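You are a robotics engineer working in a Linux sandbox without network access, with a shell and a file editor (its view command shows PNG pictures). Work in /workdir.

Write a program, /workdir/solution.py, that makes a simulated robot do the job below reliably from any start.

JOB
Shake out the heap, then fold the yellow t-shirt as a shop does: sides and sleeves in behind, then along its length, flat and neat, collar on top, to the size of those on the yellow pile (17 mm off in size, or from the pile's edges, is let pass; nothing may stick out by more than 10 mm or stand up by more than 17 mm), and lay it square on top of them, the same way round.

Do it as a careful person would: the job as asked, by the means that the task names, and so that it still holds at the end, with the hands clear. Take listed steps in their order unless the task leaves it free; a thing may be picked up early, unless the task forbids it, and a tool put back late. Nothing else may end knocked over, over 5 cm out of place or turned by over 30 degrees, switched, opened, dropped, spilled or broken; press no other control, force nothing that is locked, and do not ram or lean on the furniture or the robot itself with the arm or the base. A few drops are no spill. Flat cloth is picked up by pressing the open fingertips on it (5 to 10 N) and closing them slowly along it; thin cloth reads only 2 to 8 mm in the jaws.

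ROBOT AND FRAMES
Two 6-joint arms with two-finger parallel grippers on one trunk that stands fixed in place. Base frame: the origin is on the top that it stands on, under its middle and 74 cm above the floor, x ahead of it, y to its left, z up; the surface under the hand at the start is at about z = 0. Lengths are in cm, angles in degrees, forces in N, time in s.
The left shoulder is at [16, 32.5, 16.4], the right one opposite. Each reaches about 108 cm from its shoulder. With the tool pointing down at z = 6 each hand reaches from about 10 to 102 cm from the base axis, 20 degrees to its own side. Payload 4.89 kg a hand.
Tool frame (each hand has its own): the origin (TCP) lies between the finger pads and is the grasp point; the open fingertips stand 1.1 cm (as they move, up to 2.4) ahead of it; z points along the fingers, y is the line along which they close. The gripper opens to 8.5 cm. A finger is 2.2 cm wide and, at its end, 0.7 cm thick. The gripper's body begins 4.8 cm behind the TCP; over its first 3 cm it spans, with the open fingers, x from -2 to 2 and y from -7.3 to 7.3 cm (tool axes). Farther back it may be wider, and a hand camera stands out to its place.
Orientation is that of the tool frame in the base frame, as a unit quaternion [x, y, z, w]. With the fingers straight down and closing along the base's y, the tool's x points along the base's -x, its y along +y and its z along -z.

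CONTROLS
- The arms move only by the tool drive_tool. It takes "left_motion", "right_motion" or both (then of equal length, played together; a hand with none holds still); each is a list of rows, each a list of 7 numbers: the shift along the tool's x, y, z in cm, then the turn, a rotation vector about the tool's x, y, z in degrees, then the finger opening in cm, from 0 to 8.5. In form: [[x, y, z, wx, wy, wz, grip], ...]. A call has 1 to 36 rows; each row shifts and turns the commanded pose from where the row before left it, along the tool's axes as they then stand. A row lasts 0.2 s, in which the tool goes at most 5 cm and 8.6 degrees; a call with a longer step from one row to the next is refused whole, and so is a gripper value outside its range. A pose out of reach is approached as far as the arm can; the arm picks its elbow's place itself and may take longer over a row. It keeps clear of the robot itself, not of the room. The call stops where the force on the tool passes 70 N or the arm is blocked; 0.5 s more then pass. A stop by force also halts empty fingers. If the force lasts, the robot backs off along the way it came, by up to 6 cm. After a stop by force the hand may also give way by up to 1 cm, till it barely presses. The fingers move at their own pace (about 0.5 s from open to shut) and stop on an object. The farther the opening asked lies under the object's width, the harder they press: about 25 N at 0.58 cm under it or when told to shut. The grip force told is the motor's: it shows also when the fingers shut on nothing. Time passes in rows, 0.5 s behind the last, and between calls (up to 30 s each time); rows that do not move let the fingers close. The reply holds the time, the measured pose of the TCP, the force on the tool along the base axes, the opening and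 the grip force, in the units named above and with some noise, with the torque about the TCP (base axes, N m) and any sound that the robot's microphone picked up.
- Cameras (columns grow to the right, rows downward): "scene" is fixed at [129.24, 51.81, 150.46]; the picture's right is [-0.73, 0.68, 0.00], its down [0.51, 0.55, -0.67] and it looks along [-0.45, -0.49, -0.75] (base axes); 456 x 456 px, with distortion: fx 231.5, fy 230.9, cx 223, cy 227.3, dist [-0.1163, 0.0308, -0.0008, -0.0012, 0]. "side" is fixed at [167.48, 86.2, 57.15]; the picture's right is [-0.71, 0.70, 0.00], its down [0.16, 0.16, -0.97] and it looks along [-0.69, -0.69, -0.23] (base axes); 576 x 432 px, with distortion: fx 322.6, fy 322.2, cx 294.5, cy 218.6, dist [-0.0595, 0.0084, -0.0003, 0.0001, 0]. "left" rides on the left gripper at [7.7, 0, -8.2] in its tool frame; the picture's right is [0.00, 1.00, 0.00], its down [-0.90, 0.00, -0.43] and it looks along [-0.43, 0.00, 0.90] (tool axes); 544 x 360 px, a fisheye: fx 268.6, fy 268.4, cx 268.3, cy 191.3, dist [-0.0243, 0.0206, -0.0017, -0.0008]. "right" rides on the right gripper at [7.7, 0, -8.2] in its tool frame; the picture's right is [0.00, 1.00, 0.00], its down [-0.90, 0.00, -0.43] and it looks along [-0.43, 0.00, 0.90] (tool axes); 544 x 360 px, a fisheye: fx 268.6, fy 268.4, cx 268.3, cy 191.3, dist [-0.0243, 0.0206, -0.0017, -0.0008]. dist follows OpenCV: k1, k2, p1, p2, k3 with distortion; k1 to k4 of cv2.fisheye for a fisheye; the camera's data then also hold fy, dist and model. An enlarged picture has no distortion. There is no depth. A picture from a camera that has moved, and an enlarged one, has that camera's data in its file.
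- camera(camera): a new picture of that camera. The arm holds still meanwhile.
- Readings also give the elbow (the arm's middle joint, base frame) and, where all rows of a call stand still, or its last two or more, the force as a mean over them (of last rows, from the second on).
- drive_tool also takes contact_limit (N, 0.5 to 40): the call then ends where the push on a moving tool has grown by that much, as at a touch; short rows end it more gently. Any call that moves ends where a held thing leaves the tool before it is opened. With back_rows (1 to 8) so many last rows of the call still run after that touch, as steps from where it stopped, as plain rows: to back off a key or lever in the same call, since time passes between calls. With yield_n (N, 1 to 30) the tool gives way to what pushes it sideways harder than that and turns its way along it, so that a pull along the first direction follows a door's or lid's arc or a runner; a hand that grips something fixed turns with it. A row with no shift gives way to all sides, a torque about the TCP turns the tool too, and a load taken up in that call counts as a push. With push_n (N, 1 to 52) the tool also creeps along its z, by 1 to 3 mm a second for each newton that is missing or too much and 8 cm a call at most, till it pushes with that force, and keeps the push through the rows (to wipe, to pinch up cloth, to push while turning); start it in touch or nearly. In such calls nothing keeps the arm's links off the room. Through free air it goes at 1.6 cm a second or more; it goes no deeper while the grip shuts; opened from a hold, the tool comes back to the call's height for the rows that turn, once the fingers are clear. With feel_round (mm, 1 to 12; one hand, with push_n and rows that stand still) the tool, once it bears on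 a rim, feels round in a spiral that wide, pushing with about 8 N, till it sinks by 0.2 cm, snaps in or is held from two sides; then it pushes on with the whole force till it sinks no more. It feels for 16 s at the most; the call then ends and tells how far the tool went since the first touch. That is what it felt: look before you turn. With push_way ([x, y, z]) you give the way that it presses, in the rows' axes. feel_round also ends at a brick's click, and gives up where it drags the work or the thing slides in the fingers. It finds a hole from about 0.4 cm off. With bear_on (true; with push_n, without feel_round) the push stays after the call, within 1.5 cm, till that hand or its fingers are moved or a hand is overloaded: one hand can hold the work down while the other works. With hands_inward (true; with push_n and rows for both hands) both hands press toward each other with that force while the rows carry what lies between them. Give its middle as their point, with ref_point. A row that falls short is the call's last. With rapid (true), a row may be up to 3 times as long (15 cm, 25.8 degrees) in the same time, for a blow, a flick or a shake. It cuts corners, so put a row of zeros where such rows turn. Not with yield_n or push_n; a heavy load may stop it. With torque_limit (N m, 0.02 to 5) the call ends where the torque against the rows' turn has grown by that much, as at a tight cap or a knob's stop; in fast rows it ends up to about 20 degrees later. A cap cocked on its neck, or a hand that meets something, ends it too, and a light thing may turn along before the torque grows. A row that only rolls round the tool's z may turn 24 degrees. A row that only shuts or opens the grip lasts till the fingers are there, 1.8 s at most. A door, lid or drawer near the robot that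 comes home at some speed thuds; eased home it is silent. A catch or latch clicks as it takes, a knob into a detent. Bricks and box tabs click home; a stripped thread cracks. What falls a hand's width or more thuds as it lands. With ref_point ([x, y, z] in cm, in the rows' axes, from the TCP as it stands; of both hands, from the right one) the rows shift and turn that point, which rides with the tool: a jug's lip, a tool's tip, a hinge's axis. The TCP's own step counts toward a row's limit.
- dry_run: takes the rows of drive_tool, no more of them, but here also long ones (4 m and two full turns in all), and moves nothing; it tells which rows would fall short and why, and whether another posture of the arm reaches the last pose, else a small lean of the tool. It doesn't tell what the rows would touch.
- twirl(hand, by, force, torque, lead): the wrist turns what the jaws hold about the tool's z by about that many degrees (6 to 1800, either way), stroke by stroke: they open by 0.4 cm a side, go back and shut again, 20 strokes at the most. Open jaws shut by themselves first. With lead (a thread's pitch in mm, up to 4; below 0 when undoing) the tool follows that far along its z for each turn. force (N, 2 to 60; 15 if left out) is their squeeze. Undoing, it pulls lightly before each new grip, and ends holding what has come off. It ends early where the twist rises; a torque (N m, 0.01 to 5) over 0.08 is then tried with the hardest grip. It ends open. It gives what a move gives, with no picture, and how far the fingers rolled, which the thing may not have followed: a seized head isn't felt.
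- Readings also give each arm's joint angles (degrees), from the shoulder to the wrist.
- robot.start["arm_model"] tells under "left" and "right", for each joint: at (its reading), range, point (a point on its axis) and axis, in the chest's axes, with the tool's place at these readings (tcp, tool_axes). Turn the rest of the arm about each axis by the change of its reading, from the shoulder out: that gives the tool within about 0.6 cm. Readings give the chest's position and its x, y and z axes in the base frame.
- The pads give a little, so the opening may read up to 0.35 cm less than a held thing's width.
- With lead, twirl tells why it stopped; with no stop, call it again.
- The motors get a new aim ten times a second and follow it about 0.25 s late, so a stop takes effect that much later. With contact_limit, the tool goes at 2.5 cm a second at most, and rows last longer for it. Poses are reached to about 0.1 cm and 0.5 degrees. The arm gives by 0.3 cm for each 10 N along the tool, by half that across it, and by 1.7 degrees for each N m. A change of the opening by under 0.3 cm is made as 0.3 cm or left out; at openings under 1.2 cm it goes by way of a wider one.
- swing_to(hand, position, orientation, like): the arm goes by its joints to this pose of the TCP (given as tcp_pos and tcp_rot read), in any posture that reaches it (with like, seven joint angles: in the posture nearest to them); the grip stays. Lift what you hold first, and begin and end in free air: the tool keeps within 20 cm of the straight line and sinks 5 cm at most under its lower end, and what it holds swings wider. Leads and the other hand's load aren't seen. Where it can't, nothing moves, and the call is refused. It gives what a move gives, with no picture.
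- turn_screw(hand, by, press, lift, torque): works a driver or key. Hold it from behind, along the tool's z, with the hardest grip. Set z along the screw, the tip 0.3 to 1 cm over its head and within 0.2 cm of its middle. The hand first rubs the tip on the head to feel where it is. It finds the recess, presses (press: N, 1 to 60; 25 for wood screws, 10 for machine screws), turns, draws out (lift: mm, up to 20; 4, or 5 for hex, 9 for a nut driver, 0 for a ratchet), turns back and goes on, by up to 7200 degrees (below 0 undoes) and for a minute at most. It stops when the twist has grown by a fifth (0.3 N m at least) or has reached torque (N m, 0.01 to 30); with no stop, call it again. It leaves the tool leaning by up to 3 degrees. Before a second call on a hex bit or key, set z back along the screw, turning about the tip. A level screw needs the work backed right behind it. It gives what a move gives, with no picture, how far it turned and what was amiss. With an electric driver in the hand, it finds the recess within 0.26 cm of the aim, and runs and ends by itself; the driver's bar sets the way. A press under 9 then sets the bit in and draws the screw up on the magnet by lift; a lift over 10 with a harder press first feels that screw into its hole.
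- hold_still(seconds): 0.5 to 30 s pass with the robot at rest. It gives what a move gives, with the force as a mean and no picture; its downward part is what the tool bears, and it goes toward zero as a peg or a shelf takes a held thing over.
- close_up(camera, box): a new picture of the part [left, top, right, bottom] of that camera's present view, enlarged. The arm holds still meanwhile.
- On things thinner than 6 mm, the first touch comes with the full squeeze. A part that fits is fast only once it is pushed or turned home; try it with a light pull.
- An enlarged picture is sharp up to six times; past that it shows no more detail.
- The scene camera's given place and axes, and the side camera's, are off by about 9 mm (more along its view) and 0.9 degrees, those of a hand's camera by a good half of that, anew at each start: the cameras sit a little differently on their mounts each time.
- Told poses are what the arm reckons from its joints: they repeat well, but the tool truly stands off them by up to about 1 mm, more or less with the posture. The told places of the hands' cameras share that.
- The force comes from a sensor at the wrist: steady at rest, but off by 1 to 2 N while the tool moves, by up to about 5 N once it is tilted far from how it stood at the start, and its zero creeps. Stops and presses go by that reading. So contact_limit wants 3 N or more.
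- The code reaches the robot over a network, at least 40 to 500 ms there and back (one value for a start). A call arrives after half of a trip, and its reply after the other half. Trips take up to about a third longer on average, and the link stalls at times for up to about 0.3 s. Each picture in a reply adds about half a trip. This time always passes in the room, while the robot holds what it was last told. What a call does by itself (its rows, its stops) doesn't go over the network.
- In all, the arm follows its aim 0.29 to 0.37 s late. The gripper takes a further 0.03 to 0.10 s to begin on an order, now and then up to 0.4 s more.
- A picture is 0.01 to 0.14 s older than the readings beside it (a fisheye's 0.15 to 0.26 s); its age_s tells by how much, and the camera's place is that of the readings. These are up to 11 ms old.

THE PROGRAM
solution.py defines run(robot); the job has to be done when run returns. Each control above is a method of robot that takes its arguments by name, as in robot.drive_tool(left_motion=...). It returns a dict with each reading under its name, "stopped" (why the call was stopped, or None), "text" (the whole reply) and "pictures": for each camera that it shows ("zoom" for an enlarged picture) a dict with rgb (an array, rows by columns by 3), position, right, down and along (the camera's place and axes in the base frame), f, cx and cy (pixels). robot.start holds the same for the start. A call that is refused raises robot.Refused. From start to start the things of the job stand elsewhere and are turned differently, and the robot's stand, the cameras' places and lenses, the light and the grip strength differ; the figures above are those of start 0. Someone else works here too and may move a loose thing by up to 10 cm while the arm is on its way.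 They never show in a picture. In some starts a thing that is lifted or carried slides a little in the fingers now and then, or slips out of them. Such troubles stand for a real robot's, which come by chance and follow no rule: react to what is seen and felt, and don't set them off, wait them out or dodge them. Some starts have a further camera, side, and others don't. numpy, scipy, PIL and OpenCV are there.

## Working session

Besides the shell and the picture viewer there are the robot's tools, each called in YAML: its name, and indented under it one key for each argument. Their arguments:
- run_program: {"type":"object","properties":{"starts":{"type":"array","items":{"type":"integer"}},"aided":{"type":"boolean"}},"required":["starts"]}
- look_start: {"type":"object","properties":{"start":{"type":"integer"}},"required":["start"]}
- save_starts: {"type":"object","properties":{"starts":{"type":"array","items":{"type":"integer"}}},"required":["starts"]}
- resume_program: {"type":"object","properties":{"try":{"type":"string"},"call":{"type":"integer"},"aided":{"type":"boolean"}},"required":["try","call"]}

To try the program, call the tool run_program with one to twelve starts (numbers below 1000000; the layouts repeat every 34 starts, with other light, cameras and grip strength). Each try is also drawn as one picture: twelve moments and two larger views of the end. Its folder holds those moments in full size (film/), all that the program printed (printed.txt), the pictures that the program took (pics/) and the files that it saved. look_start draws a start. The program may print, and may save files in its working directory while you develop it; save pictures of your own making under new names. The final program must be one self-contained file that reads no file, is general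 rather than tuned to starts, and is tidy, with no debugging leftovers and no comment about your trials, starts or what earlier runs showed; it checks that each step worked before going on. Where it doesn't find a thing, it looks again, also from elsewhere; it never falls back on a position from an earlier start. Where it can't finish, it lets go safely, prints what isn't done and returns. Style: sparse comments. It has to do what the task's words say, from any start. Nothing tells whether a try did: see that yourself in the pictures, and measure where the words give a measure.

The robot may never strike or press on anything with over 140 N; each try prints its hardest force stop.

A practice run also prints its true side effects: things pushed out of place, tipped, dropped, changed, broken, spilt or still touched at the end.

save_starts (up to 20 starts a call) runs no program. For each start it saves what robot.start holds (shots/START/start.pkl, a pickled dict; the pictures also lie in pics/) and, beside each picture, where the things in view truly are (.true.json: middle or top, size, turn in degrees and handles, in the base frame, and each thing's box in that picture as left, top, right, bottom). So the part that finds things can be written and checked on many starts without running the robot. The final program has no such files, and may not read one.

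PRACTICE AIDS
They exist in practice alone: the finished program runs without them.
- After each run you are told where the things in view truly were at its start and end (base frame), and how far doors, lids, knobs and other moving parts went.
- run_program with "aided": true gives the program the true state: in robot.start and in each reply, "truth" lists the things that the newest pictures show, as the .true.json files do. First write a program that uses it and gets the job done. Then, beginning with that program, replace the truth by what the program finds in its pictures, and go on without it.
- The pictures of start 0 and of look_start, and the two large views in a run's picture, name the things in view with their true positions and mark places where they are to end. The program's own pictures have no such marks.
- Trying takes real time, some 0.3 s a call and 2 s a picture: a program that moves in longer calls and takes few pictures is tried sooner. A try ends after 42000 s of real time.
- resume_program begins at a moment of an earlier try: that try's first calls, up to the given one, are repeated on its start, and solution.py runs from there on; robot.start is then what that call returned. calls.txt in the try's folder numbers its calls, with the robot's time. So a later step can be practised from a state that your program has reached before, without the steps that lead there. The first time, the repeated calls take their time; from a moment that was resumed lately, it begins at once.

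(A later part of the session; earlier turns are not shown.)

```bash
cd /workdir; cat src/i_eyes.py src/j_hands.py
```

```text
# ---------------------------------------------------------------- looking

SURVEY = [pose((48, 26), 50, 0, 8.5, (8, 0)), pose((42, 26), 48, -75, 8.5, (3, -10)),
          pose((22, 18), 48, 0, 8.5, (45, 0)), pose((45, 25), 45, 70, 8.5, (3, 8))]
MIRROR = np.array([1, -1, 1, -1, 1, -1, 1])


class Eyes:
    """The two hand cameras."""

    def __init__(self, rig):
        self.rig, self.errors, self.table = rig, np.zeros((2, 6)), None
        self.lenses = [View(rig.robot.start["pictures"][hand]) for hand in HANDS]
        rot = rotations(rig.state[0])
        self.mount_place, self.mount_axes = (self.lenses[0].place - rig.state[0, :3]) @ rot, self.lenses[0].axes @ rot

    def shoot(self, i, around=None):
        if around is None:
            reply = self.rig.robot.camera(camera=HANDS[i])
        else:
            spots = self._pixels(i, self.rig.state[i], around)
            limit = self.lenses[i].clear.shape[::-1]
            box = np.clip([spots.min(0), spots.max(0)], 0, limit).round().astype(int)
            reply = self.rig.robot.close_up(camera=HANDS[i], box=box.ravel().tolist())
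        view = View(reply["pictures"][HANDS[i] if around is None else "zoom"], i)
        view.hide(*blockers(self.rig.arms, self.rig.state, i))
        view.remount(self.errors[i])
        keep(TAG[0], dict(pic=reply["pictures"][HANDS[i] if around is None else "zoom"], state=self.rig.state.copy(), truth=reply.get("truth"), cam=HANDS[i], errors=self.errors))  # dev
        tell(reply)  # dev
        return view

    def survey(self, rise=0.0):
        views = []
        for state in SURVEY:
            state = changed(state, (0, -rise, rise))
            self.rig.travel(state, state * MIRROR)
            self.rig.settle()
            views += [self.shoot(0), self.shoot(1)]
        self.errors = calibrate(views)
        return views

    def _camera(self, states):
        rots = rotations(states)
        return states[..., :3] + rots @ self.mount_place, self.mount_axes @ rots.swapaxes(-1, -2)

    def _pixels(self, i, states, points):
        places, axes = self._camera(states)
        return self.lenses[i].project((points - places[..., None, :]) @ axes.swapaxes(-1, -2))

    def _vantage(self, points, distance, earlier, apart):
        """The hand, and the states of both, for a good view of the points from above and not as the earlier ones."""
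        rig, count, middle, best = self.rig, 400, points.mean(0), (np.inf,)
        for i in (0, 1):
            states = np.zeros((count, 2, 7))
            yaws = rig.random.uniform(-np.pi, np.pi, count)
            states[:, i, 3], states[..., 6] = np.degrees(yaws), 8.5
            states[:, i, 4:6] = 14 * np.c_[np.cos(yaws), np.sin(yaws)] + rig.random.normal(0, 14, (count, 2))
            places, axes = self._camera(states[:, i])
            sights = unit(axes[:, 2] - 0.21 * axes[:, 1])
            farther = rig.random.uniform(0.85, 1.15, (count, 1))
            states[:, i, :3] = middle - distance * farther * sights - places
            costs = (1 + sights[:, 2]) * 30 + 10 * (farther[:, 0] - 1) ** 2
            costs += np.linalg.norm(states[:, i, :3] - rig.state[i, :3], axis=1) / 50
            costs += np.abs([rig.unwound(i, state)[3] - rig.state[i, 3] for state in states[:, i]]) / 90
            for view in earlier:
                costs += np.maximum(0, apart - np.degrees(np.arccos(sights @ unit(middle - view.place)))) ** 2 / 10
            spots = self._pixels(i, states[:, i], points)
            outside = ((spots < 5) | (spots > np.array(self.lenses[i].clear.shape[::-1]) - 5)).any(-1)
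            eyes = self._camera(states[:, i])[0][:, None] + 0 * points
            lines = np.stack([eyes + unit(points - eyes), points + 0 * eyes], -2)
            for k, parked in enumerate(self._parking(1 - i)):
                states[:, 1 - i] = parked
                links, radii = blockers(rig.arms, states, i)
                hidden = outside | (segment_gaps(lines, links) < radii).any(-1)
                total = costs + 40 * hidden.mean(1) + 3 * strain(rig.room(states)) + 0.7 * (k > 0)
                total += np.maximum(0, -15 - MAP.sample(self.table, states[..., :2])).sum(1)
                best = min(best, (total.min(), i, states[total.argmin()].copy()), key=lambda entry: entry[0])
        return best[1:]

    def _parking(self, i):
        state, arm = self.rig.state[i], self.rig.arms[i]
        ways = [way * np.sign(arm.base[1]) for way in (-50, 0, 50, 110)]
        return [changed(state, z=max(state[2], 20), grip=8.5)] + [pose(arm.base[:2] + 36 * heading(way), 30, way, 8.5) for way in ways]

    def look(self, centre, z, radius, distance, apart=18.0, enlarged=True):
        """Two views of that disc, from directions that many degrees apart."""
        points = np.array([at(centre + radius * share * heading(way), z) for share in (0.5, 1) for way in range(0, 360, 30)])
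        points = points[enlarged | (MAP.sample(self.table, points[:, :2]) > -2)]
        views = []
        for _ in range(6):
            i, states = self._vantage(points, distance, views, apart)
            try:
                self.rig.travel(*states)
            except Trouble as trouble:
                print("Looking from elsewhere:", trouble)
                continue
            self.rig.settle()
            views.append(self.shoot(i, points if enlarged else None))
            if len(views) == 2:
                return views
        raise Trouble("the cameras cannot be brought over the work")


class Shape:
    """The outline of one yellow thing on a level plane, and the middle of its print's red part (None if unseen)."""

    def __init__(self, views, centre, z, table, shunned, border=-0.5):
        self.grid = grid = Grid(centre, 45, 0.2)
        xy = grid.points()[..., :2]
        allowed = (MAP.sample(table, xy) > 0) & (MAP.sample(shunned, xy) < 0.5)
        seen, yellow, patches, red = zip(*(self._layers(*view.flat(grid, z), allowed) for view in views))
        pieces = grid.pieces(grid.close(votes(yellow, seen) > 0.99, -0.35), 100)
        if not pieces:
            raise Trouble("nothing yellow is seen there")
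        self.mask = ndimage.binary_fill_holes(pieces[0])
        self.depth, self.rim, self.inner = grid.depth(self.mask), grid.outline(self.mask), xy[self.mask][::7]
        self.area, self.centre = self.mask.sum() * grid.cell ** 2, self.inner.mean(0)
        within = grid.grow(grid.fill(hull(self.rim)), -border)
        reds = grid.pieces((votes(red, seen) > 0.4) & within, 8)
        self.red = xy[reds[0]].mean(0) if reds else None
        self.printed = xy[reds[0] | (votes(patches, seen) > 0.4) & within & grid.grow(reds[0], 8)].mean(0) if reds else None
        self.reds = [(xy[r].mean(0).round(1).tolist(), round(r.sum() * 0.04, 1)) for r in reds]  # dev
        self.cut = (grid.sample(grid.depth(np.any(seen, axis=0)), self.rim) < 0.7).mean()

    def _layers(self, rgb, seen, allowed):
        grid = self.grid
        yellow, red = colours(rgb, seen & allowed)
        yellow = grid.close(yellow & seen & allowed, 0.3)
        shade = grey(rgb)
        busy = (grid.blur((shade - grid.blur(shade, 0.5)) ** 2, 0.6) > 0.075 ** 2) & seen & allowed
        patches, red = (grid.close(grid.close(busy & layer, 0.4), -thin) for layer, thin in ((~yellow, 0.9), (red, 0.5)))
        return seen, ndimage.binary_fill_holes(yellow), patches, red

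    def red_side(self, frame):
        """How far the print's red part lies toward v, from the print's middle and the shirt's; 0 without a print."""
        return 0.0 if self.red is None else frame.uv(2 * self.red - self.printed)[1]

    def inside(self, point, depth):
        """The nearest spot that lies that deep in the cloth."""
        deep = self.grid.points()[self.depth >= depth][:, :2]
        return deep[np.linalg.norm(deep - point, axis=1).argmin()]

    def hem(self, halves=(HALF_WIDTH, HALF_WIDTH), reach=13.0, angles=range(0, 360, 10)):
        """The frame in which the hem and the ends of the two sides fit the outline best, and their mean miss."""
        marks = np.array([(LENGTH, v) for v in np.linspace(1.5 - halves[1], halves[0] - 1.5, 12)]
                         + [(LENGTH - u, v) for u in np.linspace(2, reach, 8) for v in (halves[0], -halves[1])])

        def misses(guess):
            return self.grid.sample(self.depth, Frame(guess[:2], guess[2]).xy(marks - [LENGTH, 0]))

        def miss(guess):
            printed = self.red is not None and (self.red - guess[:2]) @ heading(guess[2]) > -10
            return np.minimum(np.abs(misses(guess)), 2.5).mean() + printed

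        guesses = []
        for angle in angles:
            u, v = Frame((0, 0), angle).uv(self.inner).T
            band = v[u > u.max() - 10]
            guesses.append([*Frame((0, 0), angle).xy((u.max() - 1, (band.min() + band.max() - halves[0] + halves[1]) / 2)), angle])
        fits = [least_squares(misses, guess, loss="cauchy", f_scale=0.5, x_scale=[1, 1, 4], diff_step=1e-3).x for guess in sorted(guesses, key=miss)[:6]]
        best = min(fits, key=miss)
        return Frame(best[:2] - LENGTH * heading(best[2]), best[2]), miss(best)

    def edge(self, frame, side, low, high):
        """How far out the outline runs on that side, at each cm between the two u."""
        u, v = frame.uv(self.rim).T
        return np.array([np.max(side * v[np.abs(u - spot) < 0.5], initial=0.0) for spot in np.arange(low, high + 0.1)])

    def lies_flat(self, frame):
        """Whether the shirt lies face down at its full length, with both shoulders and sleeves out."""
        u, v = frame.uv(self.rim).T
        tucked = -self.grid.sample(self.depth, frame.xy(np.concatenate([SHOULDER, SHOULDER * [1, -1]]))).min()
        log("   tucked", round(tucked, 1), "top", u.min().round(1), "reach", v.max().round(1), v.min().round(1))  # dev
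        return self.red is None and u.min() < 2.2 and tucked < 2.5 and min(v.max(), -v.min()) > 18

    def hem_lays_worth(self, frame):
        """How often in a row it is worth laying the shirt out by this hem."""
        u, v = frame.uv(self.rim).T
        log("   armpits", [u[side * v > HALF_WIDTH + 1.5].max(initial=0).round(1) for side in (1, -1)])  # dev
        return 0 if u[np.abs(v) > HALF_WIDTH + 1.5].max(initial=0) > 30 else 4 if u.min() < 2.2 else 2

    def squared(self, frame, sides, half):
        """The frame that runs along the folded edges."""
        offsets = np.mean([side * (self.edge(frame, side, 6, 41) - half) for side in sides], axis=0)
        slope, offset = np.polyfit(np.arange(6, 42), offsets, 1)
        return Frame(frame.xy((0, offset)), frame.angle + math.degrees(slope))

    def jut(self, box):
        return box.outside(self.rim).max()

    def hem_corner(self, frame, side, across, depth):
        """The spot that far across the hem and that deep in it."""
        end = self.edge(Frame(frame.origin, frame.angle - 90), 1, -side * across, -side * across)[0]
        return self.inside(frame.xy((min(end, LENGTH + 1) - depth, side * across)), depth - 0.1)

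    def box(self, angle, exact=False):
        """The rectangle of a folded shirt whose u runs along that angle, about or exactly."""
        frame = Frame(self.centre, angle)
        for _ in range(2):
            reach = int(np.ptp(frame.uv(self.rim)[:, 0]) / 2 - 4)
            left, right = (self.edge(frame, side, -reach, reach) for side in (1, -1))
            middle = (left - right) / 2
            slope, offset = (0.0, np.median(middle[reach:])) if exact else np.polyfit(np.arange(-reach, reach + 1), middle, 1)
            frame = Frame(frame.xy((0, offset)), frame.angle + math.degrees(math.atan(slope)))
        ahead, behind = (np.percentile(self.edge(Frame(frame.origin, frame.angle - 90), side, -7, 7), 80) for side in (1, -1))
        return Box(frame.xy(((ahead - behind) / 2, 0)), frame.angle, ahead + behind, np.median(left + right))

    def corners(self):
        """The tips of the outline, each with its sharpness."""
        ring = hull(self.rim)
        near = [(np.linalg.norm(self.inner - point, axis=1) < 3.5).sum() * 7 * self.grid.cell ** 2 for point in ring]
        chosen = []
        for k in np.argsort(near):
            if all(dist(ring[k], point) > 5 for point, _ in chosen):
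                chosen.append((ring[k], 1 - near[k] / (0.5 * math.pi * 3.5 ** 2)))
        return chosen


def relief(views, grid, heights):
    """The height of each cell, where the weave looks the same in all views."""
    def weave(view, z):
        image = cv2.cvtColor(view.flat(grid, z)[0], cv2.COLOR_RGB2GRAY)
        image = grid.blur(image, 0.08) - grid.blur(image, 0.5)
        return image / np.sqrt(grid.blur(image ** 2, 0.6) + 2.0)

    costs = np.array([grid.blur(np.var([weave(view, z) for view in views], axis=0), 0.7) for z in heights])
    best = np.clip(costs.argmin(0), 1, len(heights) - 2)
    below, there, above = (np.take_along_axis(costs, best[None] + k, 0)[0] for k in (-1, 0, 1))
    return heights[best] + (heights[1] - heights[0]) * np.clip((below - above) / (2 * (below - 2 * there + above) + 1e-9), -1, 1)


def pile_shape(views, centre, z, table, shunned=False):
    return Shape(views, centre, z, table, shunned | (np.linalg.norm(MAP.points()[..., :2] - centre, axis=-1) > 19), 2.0)


def as_pile(views, centre, table, shunned=False):
    """The folded shirts that the views show there, with the side of their print's red part; None for anything else."""
    heights = relief(views, Grid(centre, 6, 0.1), np.arange(0.5, 14, 0.25))
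    top = float(np.median(heights))
    shape = pile_shape(views, centre, top - 0.8, table, shunned)
    middle, sides, angle = cv2.minAreaRect(shape.rim.astype(np.float32))
    log("as_pile", top, np.median(np.abs(heights - top)), shape.area / np.prod(sides), sides, shape.reds, shape.cut)  # dev
    if np.median(np.abs(heights - top)) > 0.4 or shape.area < 0.82 * np.prod(sides) or shape.red is None:
        return None
    angle += 90 * (sides[1] > sides[0])
    box = shape.box(angle + 180 * ((shape.red - middle) @ heading(angle) < 0))
    pile = Box(box.centre, box.angle, box.length + 0.7, box.width + 0.7, top + 0.6)
    pile.red_side, pile.red = shape.red_side(pile), pile.uv(shape.red)
    log("pile", pile.centre.round(2), np.round([pile.angle, pile.length, pile.width, pile.top, pile.red_side], 2))  # dev
    return pile


class Top:
    """What lies on top of the pile."""

    def __init__(self, views, pile, table):
        grid = Grid(pile.centre, 14, 0.1)
        self.pile, self.shape = pile, pile_shape(views, pile.centre, pile.top + 0.6, table)
        spots = grid.points()[::5, ::5, :2]
        inner = pile.outside(spots) < -2.5
        heights = ndimage.median_filter(relief(views, grid, np.arange(2, 16, 0.25))[::5, ::5], 3)[inner] - pile.top
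        self.raised = spots[inner][heights > 0.3]
        self.covered, self.peak = (heights > 0.3).mean(), np.percentile(heights, 99)

    def neat(self):
        """Whether a shirt covers the pile flatly, within its edges and with the print where theirs is."""
        shift = np.inf if self.shape.red is None else np.abs(self.pile.uv(self.shape.red) - self.pile.red).max()
        log("top covered %.2f peak %.2f jut %.2f" % (self.covered, self.peak, self.shape.jut(self.pile)), "print", None if self.shape.red is None else (self.pile.uv(self.shape.red) - self.pile.red).round(2), self.shape.reds)  # dev
        return self.covered > 0.85 and self.peak < 4.5 and self.shape.jut(self.pile) < 2.2 and shift < 2.2

    def grips(self):
        """Pairs of spots far apart on what lies there."""
        reaches = [self.raised @ heading(self.pile.angle + turn) for turn in (40, -40, 90, 0)]
        return [self.raised[[reach.argmin(), reach.argmax()]] for reach in reaches if np.ptp(reach) > 11]


# ---------------------------------------------------------------- carrying out plans

PRESS, STIFFNESS = 7.3, 33.0


class Hands:
    """Pinches cloth and takes it through a plan's stages."""

    def __init__(self, rig):
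        self.rig = rig

    def holding(self, least=0.1):
        return np.array([least < self.rig.width(i) < 2.2 and self.rig.state[i, 6] == 0 for i in (0, 1)])

    def press(self, goal, used):
        """Presses the fingertips down; tells whether they met nothing well above the goal."""
        rig, level = self.rig, goal[:, 2].copy()
        zero = np.array([rig.force(i)[2] for i in (0, 1)])
        for _ in range(8):
            rig.follow([goal], contact_limit=12)
            push = np.array([rig.force(i)[2] for i in (0, 1)]) - zero
            say(rig, "press %s" % push.round(1))  # dev
            if ((push > 4) & (rig.state[:, 2] > level + 3)).any():
                return False
            off = used & (np.abs(push - PRESS) > 3.3)
            if not off.any():
                break
            heights = np.where(push < 1.5, np.minimum(goal[:, 2], rig.state[:, 2] - 0.3), rig.state[:, 2] + (push - PRESS) / STIFFNESS)
            goal = rig.state.copy()
            goal[off, 2] = np.maximum(heights, level - 0.8)[off]
        return True

    def pinch(self, plan, used=(True, True), inward=None, least=0.14):
        """Presses the open fingertips on the cloth and closes them along it; tells whether the hands hold it."""
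        rig, used = self.rig, np.array(used)
        plan.states[:, ~used, 2] += 6
        rig.travel(*plan["above"][0])
        plan.states[..., 3] += 360 * np.round((rig.state[:, 3] - plan.states[0, :, 3]) / 360)
        opening, goal = plan["above"][0, 0, 6], plan["pinch"][0]
        goal[:, 6] = opening
        goal[:, 2] += 0.4 * np.sin(np.radians(np.hypot(goal[:, 4], goal[:, 5]))) - 0.08
        if self.press(goal, used):
            rows = self.closing(opening) if inward is None else self.gathering(opening, inward)
            rows[-2::-2, :, :4] += [(*0.11 * heading(yaw), 0, 1.0) for yaw in rig.state[:, 3]]
            rig.play(rows)
            say(rig, "pinched")  # dev
            if self.holding(least)[used].all():
                return True
        self.let_go()
        return False

    def closing(self, opening):
        rows = np.repeat(self.rig.state[None], 4, axis=0)
        rows[..., 6] = opening * np.array([0.72, 0.45, 0.2, 0])[:, None]
        return rows

    def gathering(self, opening, inward):
        """Rows in which the inner finger stays put on the cloth while the outer one pushes its edge up."""
        gaps, across = np.linspace(opening, 0.8, 7), rotations(self.rig.state)[..., 1]
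        rows = np.repeat(self.rig.state[None], len(gaps), axis=0)
        rows[..., :3] += (opening - np.r_[gaps[1:], 0.8])[:, None, None] / 2 * across * np.sign(across[:, :2] @ inward)[:, None]
        rows[..., 6] = np.r_[gaps[:-1], 0][:, None]
        return rows

    def move(self, keys, step=4.6, firm=False):
        """Follows the keys; where the cloth slips out of a hand, it goes on or, if the hold has to be firm, back."""
        rig = self.rig
        way = rows = densify(np.concatenate([rig.state[None], keys]), step)
        for _ in range(4):
            stopped = rig.play(rows)
            say(rig, "moved")  # dev
            if stopped and "left the tool" not in stopped:
                break
            reached = np.abs(way - rig.state)[..., :3].sum((1, 2)).argmin()
            if firm and (stopped or not self.holding().all()):
                self.move(way[reached::-1])
                raise Trouble("the folded shirt slipped out of a hand")
            if np.abs(way[-1] - rig.state)[:, :3].max() < 1.5:
                return
            rows = densify(np.concatenate([rig.state[None], way[min(reached + 1, len(way) - 1):]]))
        raise Trouble("the arms were stopped on their way")

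    def stretch(self, plan, most):
        """Moves the hands apart till the cloth is taut, and fits the rest of the plan to that."""
        rig, planned = self.rig, plan["stretch"][-1]
        left, right = fingertips(planned)
        apart = np.array([[1], [-1]]) * np.r_[unit(left - right), 0, 0, 0, 0] / 2
        later = plan.states[np.flatnonzero(plan.stages == "stretch")[-1]:]
        widest = max([extra for extra in np.linspace(0, most, 7) if rig.room(planned + extra * apart) > 2.8], default=0)
        rig.follow([planned + widest * apart], contact_limit=4)
        say(rig, "stretched")  # dev
        extra = dist(*fingertips(rig.state)) - 0.9 - dist(left, right)
        log("gap", round(extra + dist(left, right), 1))  # dev
        later += max([share for share in (0.25, 0.5, 0.75, 1) if rig.room(later + share * extra * apart).min() > 2.5], default=0) * extra * apart

    def shake(self, plan):
        down, up = plan["shake"]
        self.move([up])
        self.rig.follow([down, down, up, up, down, down, up], step=14, turn=24, rapid=True)
        say(self.rig, "shaken")  # dev

    def lay_out(self, plan, stretch, shake):
        """Lifts the pinched cloth and lays it out; tells whether both hands held it to the end."""
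        self.move(plan["lift"])
        if self.holding().all():
            self.stretch(plan, stretch)
        if shake and self.holding().all():
            self.shake(plan)
        self.move(np.concatenate([plan["shake"][-1:], plan["lay"]]), step=3)
        held = self.holding().all()
        self.release(plan)
        return held

    def release(self, plan):
        """Parts the fingers a little and wipes them off the cloth."""
        opened = plan["open"][-1]
        self.rig.follow([opened, opened, plan["wipe"][-1], plan["rise"][-1]], step=1.2 * np.array([1, 1, 1, 3.8]))
        say(self.rig, "released")  # dev

    def withdraw(self, plan):
        """Draws the lower finger out from under the fold while the upper one lifts off it."""
        rig, opened = self.rig, plan["open"][-1]
        opened[:, 2] = rig.state[:, 2] + 2.8 * np.abs(rotations(opened)[:, 2, 1])
        rows = np.linspace(rig.state, opened, 9)[1:]
        rows[..., 6] = np.linspace(0.8, opened[:, 6], 8)
        rig.play(np.concatenate([rows, densify(np.array([opened, opened, plan["rise"][-1]]), 2.0)]))
        say(rig, "released")  # dev

    def let_go(self):
        """Opens the fingers, low down if they hold cloth, and lifts them clear."""
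        rig = self.rig
        if self.holding().any():
            rig.follow([[changed(state, z=min(state[2], 15)) for state in rig.state]], contact_limit=8)
        opened = np.array([changed(state, (0, 0, 0.3), grip=max(state[6], 4.0)) for state in rig.state])
        rig.follow([opened, [changed(state, z=max(state[2], 14)) for state in opened]], step=[0.11, 4.6])
```

```bash
cd /workdir; cat tools/sim.py tools/fake.py tools/scn.py tools/build.sh; for n in 12 15 20 25; do echo == $n; head -c 1800 /tmp/fake/$n.txt; done
```

```text
"""kinematic fake with a crude renderer"""
import pickle,sys,os,json,glob,time,traceback
G={}; exec(compile(open(os.environ.get("SOL","/workdir/solution.py")).read(),'/workdir/solution.py','exec'),G); globals().update({k:v for k,v in G.items() if not k.startswith('__')})
G['keep']=lambda *a:None
VERB=os.environ.get('V','1')
G['log']=lambda *a:print(*a) if VERB!='0' else None
G['say']=(lambda *a:None) if VERB!='2' else G['say']
ld=lambda f:pickle.load(open(f,'rb'))
TB=ld('/tmp/TB.pkl');TH=ld('/tmp/TH.pkl')
rng=np.random.default_rng(1)
NO=cv2.GaussianBlur(rng.normal(0,1,(1024,1024)).astype('f4'),(0,0),1.5); NO/=NO.std()
BIG=cv2.GaussianBlur(rng.normal(0,1,(1024,1024)).astype('f4'),(0,0),9); BIG/=BIG.std()
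def tex(T,xy,cell=0.12): return cv2.remap(T,((xy/cell)%1023).astype('f4'),None,cv2.INTER_LINEAR)
def truth(s):
    T={}
    for f in glob.glob(f'/workdir/shots/{s}/pics/*.true.json'):
        for t in json.load(open(f))['things']:
            if t['name']=='yellow t-shirt': T['shirt']=t
            if t['name']=='folded yellow t-shirt' and t['centre'][2]>3: T['pile']=t
    return T
SURVEYS=[0,1,2,9,12,15,17,18,20,27,28,32]
UG=Grid((20,0),40,0.1)
class Fake:
    Refused=RuntimeError
    def __init__(s,i):
        s.start=ld(f'/workdir/shots/{i}/start.pkl'); s.cur=dict(s.start); T=truth(i); s.arms={h:Arm(s.start,h) for h in HANDS}
        c=np.array(T['shirt']['centre'][:2]); k=min(SURVEYS,key=lambda k:dist(truth(k)['shirt']['centre'][:2],c))
        s.table=MAP.fill(TB[k]); s.others=np.any([s.table&False]+list(TH[k][1]),0)
        s.pile=Frame(np.array(T['pile']['centre'][:2]),T['pile']['yaw']+270)
        oc=np.array(T['shirt']['own_corners'])[2:,:2]; m=oc.mean(0); s.frame=Frame(m,bearing(oc[0]-oc[1])); d=dist(*oc)/2+1
        s.poly=np.array([(d,0),(4,7),(-4,7),(-d,0),(-4,-7),(4,-7)]); s.kind='heap'; s.face=(-1)**i; s.print=None
        s.P={h:np.array(s.start[h+'_tcp_pos'],float) for h in HANDS}; s.R={h:Rotation.from_quat(s.start[h+'_tcp_rot']).as_matrix() for h in HANDS}
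        s.g={h:8.5 for h in HANDS}; s.held={h:False for h in HANDS}; s.trail=[]; s.awake=0; s.minroom=99
    def tips(s): return np.array([s.P[h]+2.4*s.R[h][:,2] for h in HANDS])
    def drive_tool(s,**kw):
        s.cur=dict(s.cur,stopped=None,text=''); n=max(len(kw.get(h+'_motion',[])) for h in HANDS); assert 0<n<=36
        for k in range(n):
            was=any(s.held.values())
            for h in HANDS:
                if h+'_motion' not in kw: continue
                r=kw[h+'_motion'][k]; m=3 if kw.get('rapid') else 1
                assert np.linalg.norm(r[:3])<=5*m and np.linalg.norm(r[3:6])<=8.6*m and 0<=r[6]<=8.5,r
                s.P[h]=s.P[h]+s.R[h]@np.array(r[:3]); s.R[h]=s.R[h]@Rotation.from_rotvec(r[3:6],degrees=True).as_matrix()
                if r[6]==0 and s.g[h]>0: s.held[h]=s.tips()[HANDS.index(h),2]<2; s.pinched=s.tips()[:,:2]; s.trail=[]
                if r[6]>0: s.held[h]=False
                s.g[h]=r[6]
            sol=[s.arms[h].solve(s.P[h],s.R[h]) for h in HANDS]; s.minroom=min(s.minroom,sol[0][2],sol[1][2],arms_gap(sol[0][1],sol[1][1]))
            if was: s.trail.append(s.tips()[:,:2]); s.awake+=.2
            if was and not any(s.held.values()): s.released()
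            if kw.get('contact_limit')==4:
                span={'heap':43,'rect':29.5,'flat':29.5}.get(s.kind,30); t=s.tips(); over=dist(*t)-span
                if over>0:
                    for h,sg in zip(HANDS,(-1,1)): s.P[h]=s.P[h]+sg*over/2*unit(t[0]-t[1])
                    s.cur['stopped']='touch'; break
        for h in HANDS:
            R=s.R[h]; low=s.P[h][2]+2.38*R[2,2]-1.1*abs(R[2,0]); F=max(0,0.3-low)*33; j=s.arms[h].solve(s.P[h],R)[0]
            s.cur.update({h+'_tcp_pos':np.round(s.P[h]+[0,0,.03*F],2).tolist(),h+'_tcp_rot':list(Rotation.from_matrix(R).as_quat()),h+'_width':(0.75 if s.kind=='fold3' else 0.3) if s.held[h] else s.g[h],h+'_joint angles':[j[0],j[1],0,*j[2:]],h+'_wrist_force':[0,0,round(F,1)]})
        s.cur['clock']+=n*.2+.7
        return s.cur
    def released(s):
        if len(s.trail)<9: return print('   (let go)')
        L,R=s.trail[-1]; mid=(L+R)/2; way=unit(perp(L-R)); way*=np.sign(way@(mid-np.mean(s.trail[-6],0)))
        if s.kind=='heap':
            s.frame=Frame(mid+10*way,bearing(-way)); s.kind='rect'; H=[(11,0),(11,22.5),(14,21),(19,16),(44,16)]
            s.poly=np.array(H+[(u,-v) for u,v in H[::-1]]); s.print=(13,19,-s.face)
        elif s.kind in('rect','flat') and (s.frame.uv(s.pinched)[:,0]>30).all():
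            sg=np.sign(s.frame.uv(s.pinched[0])[1]); s.frame=Frame(mid-41.7*way,bearing(way)); s.face*=sg*np.sign(s.frame.uv(L)[1])
            s.poly=OUTLINE.copy(); s.kind='flat'; s.print=(11,20,1) if s.face<0 else None
        elif s.kind in('flat','fold1'):
            a,b=s.frame.uv(s.pinched),s.frame.uv(s.trail[-1]); sg=np.sign(a[0,1]); cr=(sg*(a[:,1]+b[:,1])/2-1.25+.55).mean()
            m=UG.fill(s.poly)&(sg*UG.points()[...,1]<cr); s.poly=UG.outline(m)[::3]; s.kind={'flat':'fold1','fold1':'fold2'}[s.kind]
        elif s.kind=='fold2' and s.frame.uv(s.pinched)[0,0]>35: s.poly=UG.outline(UG.fill(s.poly)&(UG.points()[...,0]<22.5))[::3]; s.kind='fold3'
        elif s.kind in('fold2','fold3'): s.kind='done'; s.poly=s.poly*0; print('   placed at',s.pile.uv(s.trail[-1]).round(1).tolist())
        else: print('   ?? unexpected release',s.kind)
        print('   FAKE ->',s.kind,s.frame.origin.round(1),round(s.frame.angle,1),'face',s.face)
    def hold_still(s,seconds): s.cur=dict(s.cur); s.cur['clock']+=seconds; return s.cur
    def render(s,pic,shape):
        v=View(dict(pic,rgb=np.zeros((*shape,3),'u1'))); rays=v.rays(np.stack(np.meshgrid(np.arange(shape[1]),np.arange(shape[0])),-1))
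        hit=lambda z:(v.place+rays*((z-v.place[2])/np.minimum(rays[...,2:],-1e-3)))[...,:2]
        xy=hit(0); im=np.array([90,80,70.])*(1+.1*tex(BIG,hit(-74),.5))[...,None]
        on=MAP.sample(s.table,xy)>.5; im[on]=(np.array([170,155,135.])*(1+.02*tex(NO,xy)+.035*tex(BIG,xy,.2))[...,None])[on]
        on=MAP.sample(s.others,xy)>.5; im[on]=(np.array([150,160,170.])*(1+.3*np.sign(tex(NO,xy,.5)))[...,None])[on]
        def cloth(uv,on,pr):
            im[on]=(np.array([200,160,65.])*(1+.05*tex(NO,uv))[...,None])[on]
            if pr:
                p=on&(uv[...,0]>pr[0])&(uv[...,0]<pr[1])&(abs(uv[...,1])<6); chk=(1+.4*np.sign(np.sin(uv[...,0]*4)*np.sin(uv[...,1]*4)))[...,None]
                im[p]=(np.array([110,110,125.])*chk)[p]; p&=abs(uv[...,1]-1.6*pr[2])<1.2; im[p]=(np.array([170,90,70.])*chk)[p]
        if s.kind!='done':
            uv=s.frame.uv(hit(.4)); cloth(uv,UG.sample(UG.fill(s.poly),uv)>.5,s.print)
        if s.kind=='heap':
            for z in (2,4,6,8): uv=s.frame.uv(hit(z)); cloth(uv+z*7,np.linalg.norm(uv,axis=-1)<7.5-.6*z,None)
        top=7 if s.kind=='done' else 4
        for z in range(1,top+1): uv=s.pile.uv(hit(z+.4)); cloth(uv,(abs(uv)<[10.95,8.95]).all(-1),(1,8,1) if z==top else None)
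        return dict(pic,rgb=np.clip(im,0,255).astype('u1'))
    def pic(s,h):
        R=s.R[h]; return dict(s.start['pictures'][h],position=s.P[h]+R@[7.7,0,-8.2],right=R[:,1],down=R@[-.902,0,-.431],along=R@[-.431,0,.902])
    def camera(s,camera): return {'pictures':{camera:s.render(s.pic(camera),(360,544))}}
    def close_up(s,camera,box):
        p=s.pic(camera); v=View(p); q=v.rays([box[:2],box[2:],(box[0],box[3]),(box[2],box[1])])@v.axes.T; q=q[:,:2]/q[:,2:]; lo,hi=q.min(0),q.max(0); f=540/(hi-lo).max()
        p=dict(p,f=f,fy=f,cx=-lo[0]*f,cy=-lo[1]*f,model=None); return {'pictures':{'zoom':s.render(p,tuple(((hi-lo)*f).astype(int)[::-1]))}}
if __name__=='__main__':
    os.makedirs('/tmp/fk',exist_ok=True); os.chdir('/tmp/fk')
    for i in sys.argv[1:]:
        print('== start',i); t=time.time(); f=Fake(int(i))
        try: G['run'](f)
        except Exception: traceback.print_exc()
        print('== end',i,f.kind,'clock %.0f awake %.0f minroom %.1f cpu %.0f'%(f.cur['clock'],f.awake,f.minroom,time.time()-t),flush=True)
import pickle,numpy as np,sys,os
from scipy.spatial.transform import Rotation
class Fake:
    Refused=RuntimeError
    def __init__(s,i,g):
        s.start=pickle.load(open(f'/workdir/shots/{i}/start.pkl','rb')); s.cur={k:v for k,v in s.start.items()}; s.g=g
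        import json
        s.start['truth']=json.load(open(f'/workdir/shots/{i}/pics/000_scene.true.json'))['things']
        s.arms={h:g['Arm'](s.start,h) for h in('left','right')}; s.calls=0
    def drive_tool(s,**kw):
        s.cur=dict(s.cur); n=0; s.calls+=1
        for h in('left','right'):
            rows=kw.get(h+'_motion')
            if not rows: continue
            n=len(rows); assert n<=36
            p=np.array(s.cur[h+'_tcp_pos'],float);R=Rotation.from_quat(s.cur[h+'_tcp_rot']).as_matrix(); k=3 if kw.get('rapid') else 1
            for r in rows:
                assert np.linalg.norm(r[:3])<=5*k and np.linalg.norm(r[3:6])<=8.6*k and 0<=r[6]<=8.5,r
                p=p+R@np.array(r[:3]);R=R@Rotation.from_rotvec(r[3:6],degrees=True).as_matrix()
            j=s.arms[h].solve(p,R)[0]
            s.cur.update({h+'_tcp_pos':list(np.round(p,2).tolist()),h+'_tcp_rot':list(Rotation.from_matrix(R).as_quat()),h+'_width':max(0.4,rows[-1][6]),h+'_joint angles':[j[0],j[1],0,*j[2:]]})
        s.cur['clock']+=n*.2+.7
        return s.cur
    def hold_still(s,seconds): s.cur=dict(s.cur); s.cur['clock']+=seconds; return s.cur
    def dry_run(s,**kw): return {'text':''}
    def camera(s,camera): return {'pictures':s.start['pictures'],'truth':s.start['truth']}
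    def close_up(s,camera,box): return {'pictures':{'zoom':s.start['pictures'][camera]},'truth':s.start['truth']}
if __name__=='__main__':
    g={}; exec(open('/workdir/solution.py').read(),g); os.makedirs('/tmp/fk',exist_ok=True); os.chdir('/tmp/fk')
    for i in sys.argv[1:]: print('== start',i); g['run'](Fake(int(i),g))
exec(open('/workdir/tools/lib.py').read())
TB=ld('/tmp/TB.pkl');TH=ld('/tmp/TH.pkl')
def truth(s):
    T={}
    for f in glob.glob(f'/workdir/shots/{s}/pics/*.true.json'):
        for t in json.load(open(f))['things']:
            if t['name']=='yellow t-shirt': T['shirt']=t
            if t['name']=='folded yellow t-shirt' and t['centre'][2]>3: T['pile']=t
    return T
def scene_of(s):
    T=truth(s); st=ld(f'/workdir/shots/{s}/start.pkl')
    class R: start=st
    rig=Rig(R); c=np.array(T['shirt']['centre'][:2])
    k=min(SURVEYS,key=lambda k:dist(truth(k)['shirt']['centre'][:2],c))
    p=T['pile']; sc=Scene(rig,MAP.fill(TB[k]),TH[k][1],Box(np.array(p["centre"][:2]),p["yaw"]+270,22.9,18.9,5.0))
    return rig,sc,T
def show(pl,rig):
    if pl.states is None: return 'none'
    L=pl.states[...,4:6]; n=np.linalg.norm(L,axis=-1)
    return 'cost %.1f tw %s pinch %s max %s end %s room %.1f'%(pl.cost,pl.twists,L[1].round().tolist(),n.max(0).round(),L[-4].round().tolist(),rig.room(densify(pl.states)).min())
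def parts(arm,st):
    rot=rotations(st); j,l,r=arm.solve(st[:3],rot)
    own=segment_gaps(l[:3],l[5:])-LINK_RADII[:3,None]-LINK_RADII[5:]
    hand=segment_gaps(l[4:5],l[8:])-LINK_RADII[4]-LINK_RADII[8:]
    mast=segment_gaps(MAST,l[2:])-MAST_RADII[:,None]-LINK_RADII[2:]
    a=np.unravel_index(own.argmin(),own.shape); m=np.unravel_index(mast.argmin(),mast.shape)
    return 'r%.1f j%s own%d-%d %.1f hand %.1f mast%d-%d %.1f'%(r,j.round().astype(int),a[0],a[1]+5,own.min(),hand.min(),m[0],m[1]+2,mast.min()),l
def explain(rig,pl):
    for st,g in zip(pl.states,pl.stages):
        a,b=parts(rig.arms[0],st[0]),parts(rig.arms[1],st[1]); G=segment_gaps(a[1],b[1])-LINK_RADII[:,None]-LINK_RADII
        print(g,st[0,:6].round().astype(int),a[0],'|',st[1,:6].round().astype(int),b[0],'| gap %.1f'%G.min(),[int(x) for x in np.unravel_index(G.argmin(),G.shape)])
def loose(pl,path,twists=FLIPS):
    """best plan regardless of clearance"""
    coarse=np.broadcast_to(LEANS,(len(path.marks),*LEANS.shape)); best=None
    for pair in twists:
        cost,chain=pl.together([pl.options(i,path,pair[i],coarse) for i in (0,1)],1e9)
        fine=[pl.options(i,path,pair[i],LEANS[chain[i]][:,None]+NUDGES) for i in (0,1)]; cost,chain=pl.together(fine,1e9)
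        st=np.stack([side[0][np.arange(len(p)),p] for side,p in zip(fine,chain)],1)
        if best is None or cost<best.cost: best=Plan(cost,st,path.stages,pair)
    return best
#!/bin/bash
cd /workdir; cat $(ls src/[a-y]_*.py) src/dev.py "$@" > solution.py
== 12
== start 12
start 12
calibration 2701 2128 1214 0.0002 [-0.   -0.    0.01  0.    0.   -0.   -0.   -0.01 -0.    0.01 -0.    0.  ]
table 262.09434328935185 [[11.0, -62.0], [68.0, -5.0], [-18.0, 80.0], [-75.0, 23.0]]
yellow [([22.1, -8.0], np.float64(427.5)), ([4.3, 16.6], np.float64(195.0))] others [([-18.0, 66.0], np.float64(224.5))]
as_pile 4.389244243502617 0.007223356515169144 0.995679670643378 (22.148515701293945, 18.26523208618164) [([19.8, -12.2], np.float64(21.6))] 0.0
pile [22.25 -8.04] [221.14  22.81  18.86   4.99   3.11]
layout {1: (np.float64(2.3061945723945168), 6.0, 0.0), -1: (np.float64(3.4902957719176717), 6.0, 0.0)} {1: [], -1: []}
shape [ 3.8 16.7] area 212 cut 0.0 red []
hem [20.5 52.1] 235.0 miss 1.58 red side 0.0
plan tips 3.0 (30, 0) lay [-41.  28.] 135 -1 pinch [[[-5.2, 19.0, 2.5, 15.4, -14.5, -4.0, 0.0], [12.5, 14.4, 2.4, 165.4, 9.7, -2.5, 0.0]]]
AGAIN no free way for the arms
Beginning again: no free way for the arms
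shape [ 3.7 16.7] area 212 cut 0.0 red []
hem [-19.4 -13.5] 40.8 miss 1.49 red side 0.0
plan tips 3.0 (30, 0) lay [-41.  28.] 135 -1 pinch [[[-5.1, 19.1, 2.5, 15.4, -14.5, -4.0, 0.0], [12.6, 14.5, 2.4, 165.4, 9.7, -2.5, 0.0]]]
AGAIN no free way for the arms
Beginning again: no free way for the arms
shape [ 3.7 16.7] area 212 cut 0.0 red []
hem [ 0.4 54.7] 265.4 miss 1.62 red side 0.0
plan tips 3.0 (30, 0) lay [-41.  28.] 135 -1 pinch [[[-5.2, 18.9, 2.5, 16.1, -14.4, -4.2, 0.0], [12.7, 14.5, 2.4, 166.1, 9.7, -2.4, 0.0]]]
gap 42.1
   FAKE -> rect [-47.7  35.1] -45.0 face 1
shape [-28.7  16.1] area 1112 cut 0.0 red [([-37.5, 22.6], np.float64(15.4))]
hem [-47.6  35.1] 314.9 miss 0.16 red side -3.305223554813208
   tucked 6.0 top 11.0 reach 22.1 -22.0
   armpits [np.float64(17.6), np.float64(17.5)]
plan tips 2.9 (0, 0) lay [-41.  28.] 135== 15
== start 15
start 15
calibration 3036 2486 1096 0.0002 [-0.   -0.01  0.01  0.    0.   -0.   -0.   -0.02  0.    0.01 -0.    0.  ]
table 261.6954738705135 [[10.0, -62.0], [67.0, -5.0], [-18.0, 81.0], [-75.0, 24.0]]
yellow [([28.0, -13.3], np.float64(423.25)), ([4.3, 16.6], np.float64(195.0))] others [([-21.0, 65.0], np.float64(306.0))]
as_pile 4.393866989761591 0.003984205424785614 0.9965052633372368 (22.28296661376953, 18.071529388427734) [([25.4, -17.4], np.float64(20.8))] 0.0
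pile [ 28.15 -13.22] [217.94  22.95  18.72   4.99   3.28]
layout {1: (np.float64(2.0238283523820204), 6.0, 0.0), -1: (np.float64(1.7187290589838682), 6.0, 0.0)} {1: [], -1: []}
shape [ 3.8 16.7] area 212 cut 0.0 red []
hem [-10.5 -19.2] 58.5 miss 1.6 red side 0.0
plan tips 2.9 (30, 0) lay [-41.  28.] 135 -1 pinch [[[-5.2, 19.0, 2.5, 15.5, -14.5, -4.0, 0.0], [12.7, 14.4, 2.4, 165.5, 9.7, -2.5, 0.0]]]
AGAIN no free way for the arms
Beginning again: no free way for the arms
shape [ 3.7 16.7] area 212 cut 0.0 red []
hem [21.  51.6] 234.2 miss 1.58 red side 0.0
plan tips 2.9 (30, 0) lay [-41.  28.] 135 -1 pinch [[[-5.1, 19.1, 2.5, 15.4, -14.5, -4.0, 0.0], [12.7, 14.5, 2.5, 165.4, 14.5, -3.8, 0.0]]]
AGAIN no free way for the arms
Beginning again: no free way for the arms
shape [ 3.8 16.7] area 212 cut 0.0 red []
hem [ 4.6 55.8] 278.5 miss 1.58 red side 0.0
plan tips 2.9 (30, 0) lay [-41.  28.] 135 -1 pinch [[[-5.2, 18.9, 2.5, 16.1, -14.4, -4.2, 0.0], [12.7, 14.5, 2.4, 166.1, 9.7, -2.4, 0.0]]]
gap 42.1
   FAKE -> rect [-47.7  35.1] -45.0 face -1
shape [-28.9  16.1] area 1112 cut 0.0 red [([-35.2, 24.9], np.float64(15.8))]
hem [-47.6  35.1] 314.9 miss 0.15 red side 3.198318563022178
   tucked 6.0 top 11.0 reach 22.1 -22.0
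   armpits [np.float64(17.6), np.float64(17.5)]
plan tips 2.8 (0, 0) lay [-41.  28.]== 20
== start 20
start 20
calibration 2267 1815 975 0.0002 [-0.    0.   -0.   -0.    0.   -0.   -0.01 -0.01  0.    0.01 -0.01 -0.  ]
table 243.98808287224392 [[2.0, -55.0], [60.0, 2.0], [-24.0, 87.0], [-81.0, 30.0]]
yellow [([17.3, -7.3], np.float64(415.0)), ([-2.4, 22.3], np.float64(175.0))] others [([-23.0, 69.0], np.float64(443.5))]
as_pile 4.400403439998627 0.004726100713014603 1.0052084035886149 (22.061731338500977, 18.101932525634766) [([15.2, -11.8], np.float64(20.8))] 0.0
pile [17.4 -7.4] [225.29  22.81  18.8    5.     3.2 ]
layout {1: (np.float64(7.093419613407202), 6.0, 0.0), -1: (np.float64(5.928400052228014), 6.0, 0.0)} {1: [], -1: []}
shape [-3.1 23.6] area 212 cut 0.0 red []
hem [-0.3 62.6] 275.5 miss 1.58 red side 0.0
plan tips 4.5 (30, 0) lay [-36.  23.] 135 -1 pinch [[[-12.1, 25.9, 2.5, 15.5, -14.5, -4.0, 0.0], [5.9, 21.3, 2.5, 165.5, 14.5, -3.8, 0.0]]]
AGAIN no free way for the arms
Beginning again: no free way for the arms
shape [-3.1 23.6] area 212 cut 0.0 red []
hem [31.9 36.3] 212.1 miss 1.42 red side 0.0
plan tips 4.5 (30, 0) lay [-36.  23.] 135 -1 pinch [[[-12.0, 25.8, 2.5, 16.1, -14.4, -4.2, 0.0], [6.0, 21.4, 2.5, 166.1, 14.6, -3.6, 0.0]]]
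AGAIN no free way for the arms
Beginning again: no free way for the arms
shape [-3.  23.6] area 212 cut 0.0 red []
hem [11.1 59.7] 238.7 miss 1.58 red side 0.0
plan tips 4.5 (30, 0) lay [-36.  23.] 135 -1 pinch [[[-12.0, 26.0, 2.5, 15.5, -14.5, -4.0, 0.0], [6.0, 21.4, 2.5, 165.5, 14.5, -3.8, 0.0]]]
gap 42.1
   FAKE -> rect [-42.6  30.1] -45.0 face 1
shape [-23.7  11.2] area 1112 cut 0.021 red [([-32.4, 17.7], np.float64(15.9))]
shape [-23.6  11.2] area 1110 cut 0.043 red [([-32.4, 17.7], np.float64(15.6))]
hem [-42.6  30.2] 315.0 miss 0.14 red side -3.178733535524669
   tucked 6.0 top 11.1 reach 22.0 -22.0
   armpi== 25
== start 25
start 25
calibration 3438 3192 2193 0.0003 [ 0.    0.    0.   -0.    0.   -0.    0.   -0.02  0.01  0.01  0.    0.  ]
table 267.0563411235809 [[-17.0, -71.0], [64.0, -71.0], [64.0, 48.0], [-17.0, 48.0]]
yellow [([30.3, -49.5], np.float64(453.0)), ([34.6, -11.3], np.float64(201.25))] others [([51.0, 31.0], np.float64(587.0))]
as_pile 4.418882008641958 0.004899177700281143 0.9961229660959503 (22.252609252929688, 18.200572967529297) [([26.8, -51.9], np.float64(20.2))] 0.0
pile [ 30.64 -48.75] [198.01  22.92  18.85   5.02   3.43]
layout {1: (np.float64(28.445883955862737), 6.0, 0.0), -1: (inf, 3.0, 0.0)} {1: [], -1: []}
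shape [ 34.5 -11.2] area 212 cut 0.0 red []
hem [70.3  3.9] 193.1 miss 1.59 red side 0.0
plan tips 2.5 (0, 0) lay [ 54. -11.] -15 1 pinch [[[29.8, -3.3, 2.4, -59.3, -5.1, 8.6, 0.0], [39.2, -19.1, 2.4, 120.7, 5.1, -8.6, 0.0]]]
gap 42.1
   FAKE -> rect [ 63.4 -13.3] 165.0 face -1
shape [37.6 -6.4] area 1113 cut 0.0 red [([47.5, -10.7], np.float64(14.3))]
hem [ 63.4 -13.4] 164.9 miss 0.17 red side 3.1691972177450625
   tucked 6.0 top 10.9 reach 22.1 -22.3
   armpits [np.float64(17.4), np.float64(17.8)]
plan tips 2.6 (180, 0) lay [ 54. -11.] -15 1 pinch [[[26.0, 11.9, 2.4, 115.9, -4.4, 9.0, 0.0], [46.2, -29.7, 2.4, 115.9, 4.4, -9.0, 0.0]]]
gap 28.6
   ?? unexpected release rect
   FAKE -> rect [ 63.4 -13.3] 165.0 face -1
shape [37.6 -6.4] area 1114 cut 0.0 red [([47.5, -10.7], np.float64(14.3))]
hem [ 63.4 -13.4] 164.9 miss 0.18 red side 3.170525289753018
   tucked 6.0 top 11.0 reach 22.1 -21.9
   armpits [np.float64(17.6), np.float64(17.5)]
plan tips 3.8 (240, 0) lay [ 54. -11.] -15 1 pinch [[[56.6, 9.4, 2.4, 94.2, -0.4, 5.0, 0.0], [18.6, -16.3, 2.4, 34.2, 4.1, 2.8, 0.0]]]
gap 28.6
   ?? unexpected release rect
   FAKE -> rect [ 63.4 -13.3] 165.0 fac
```

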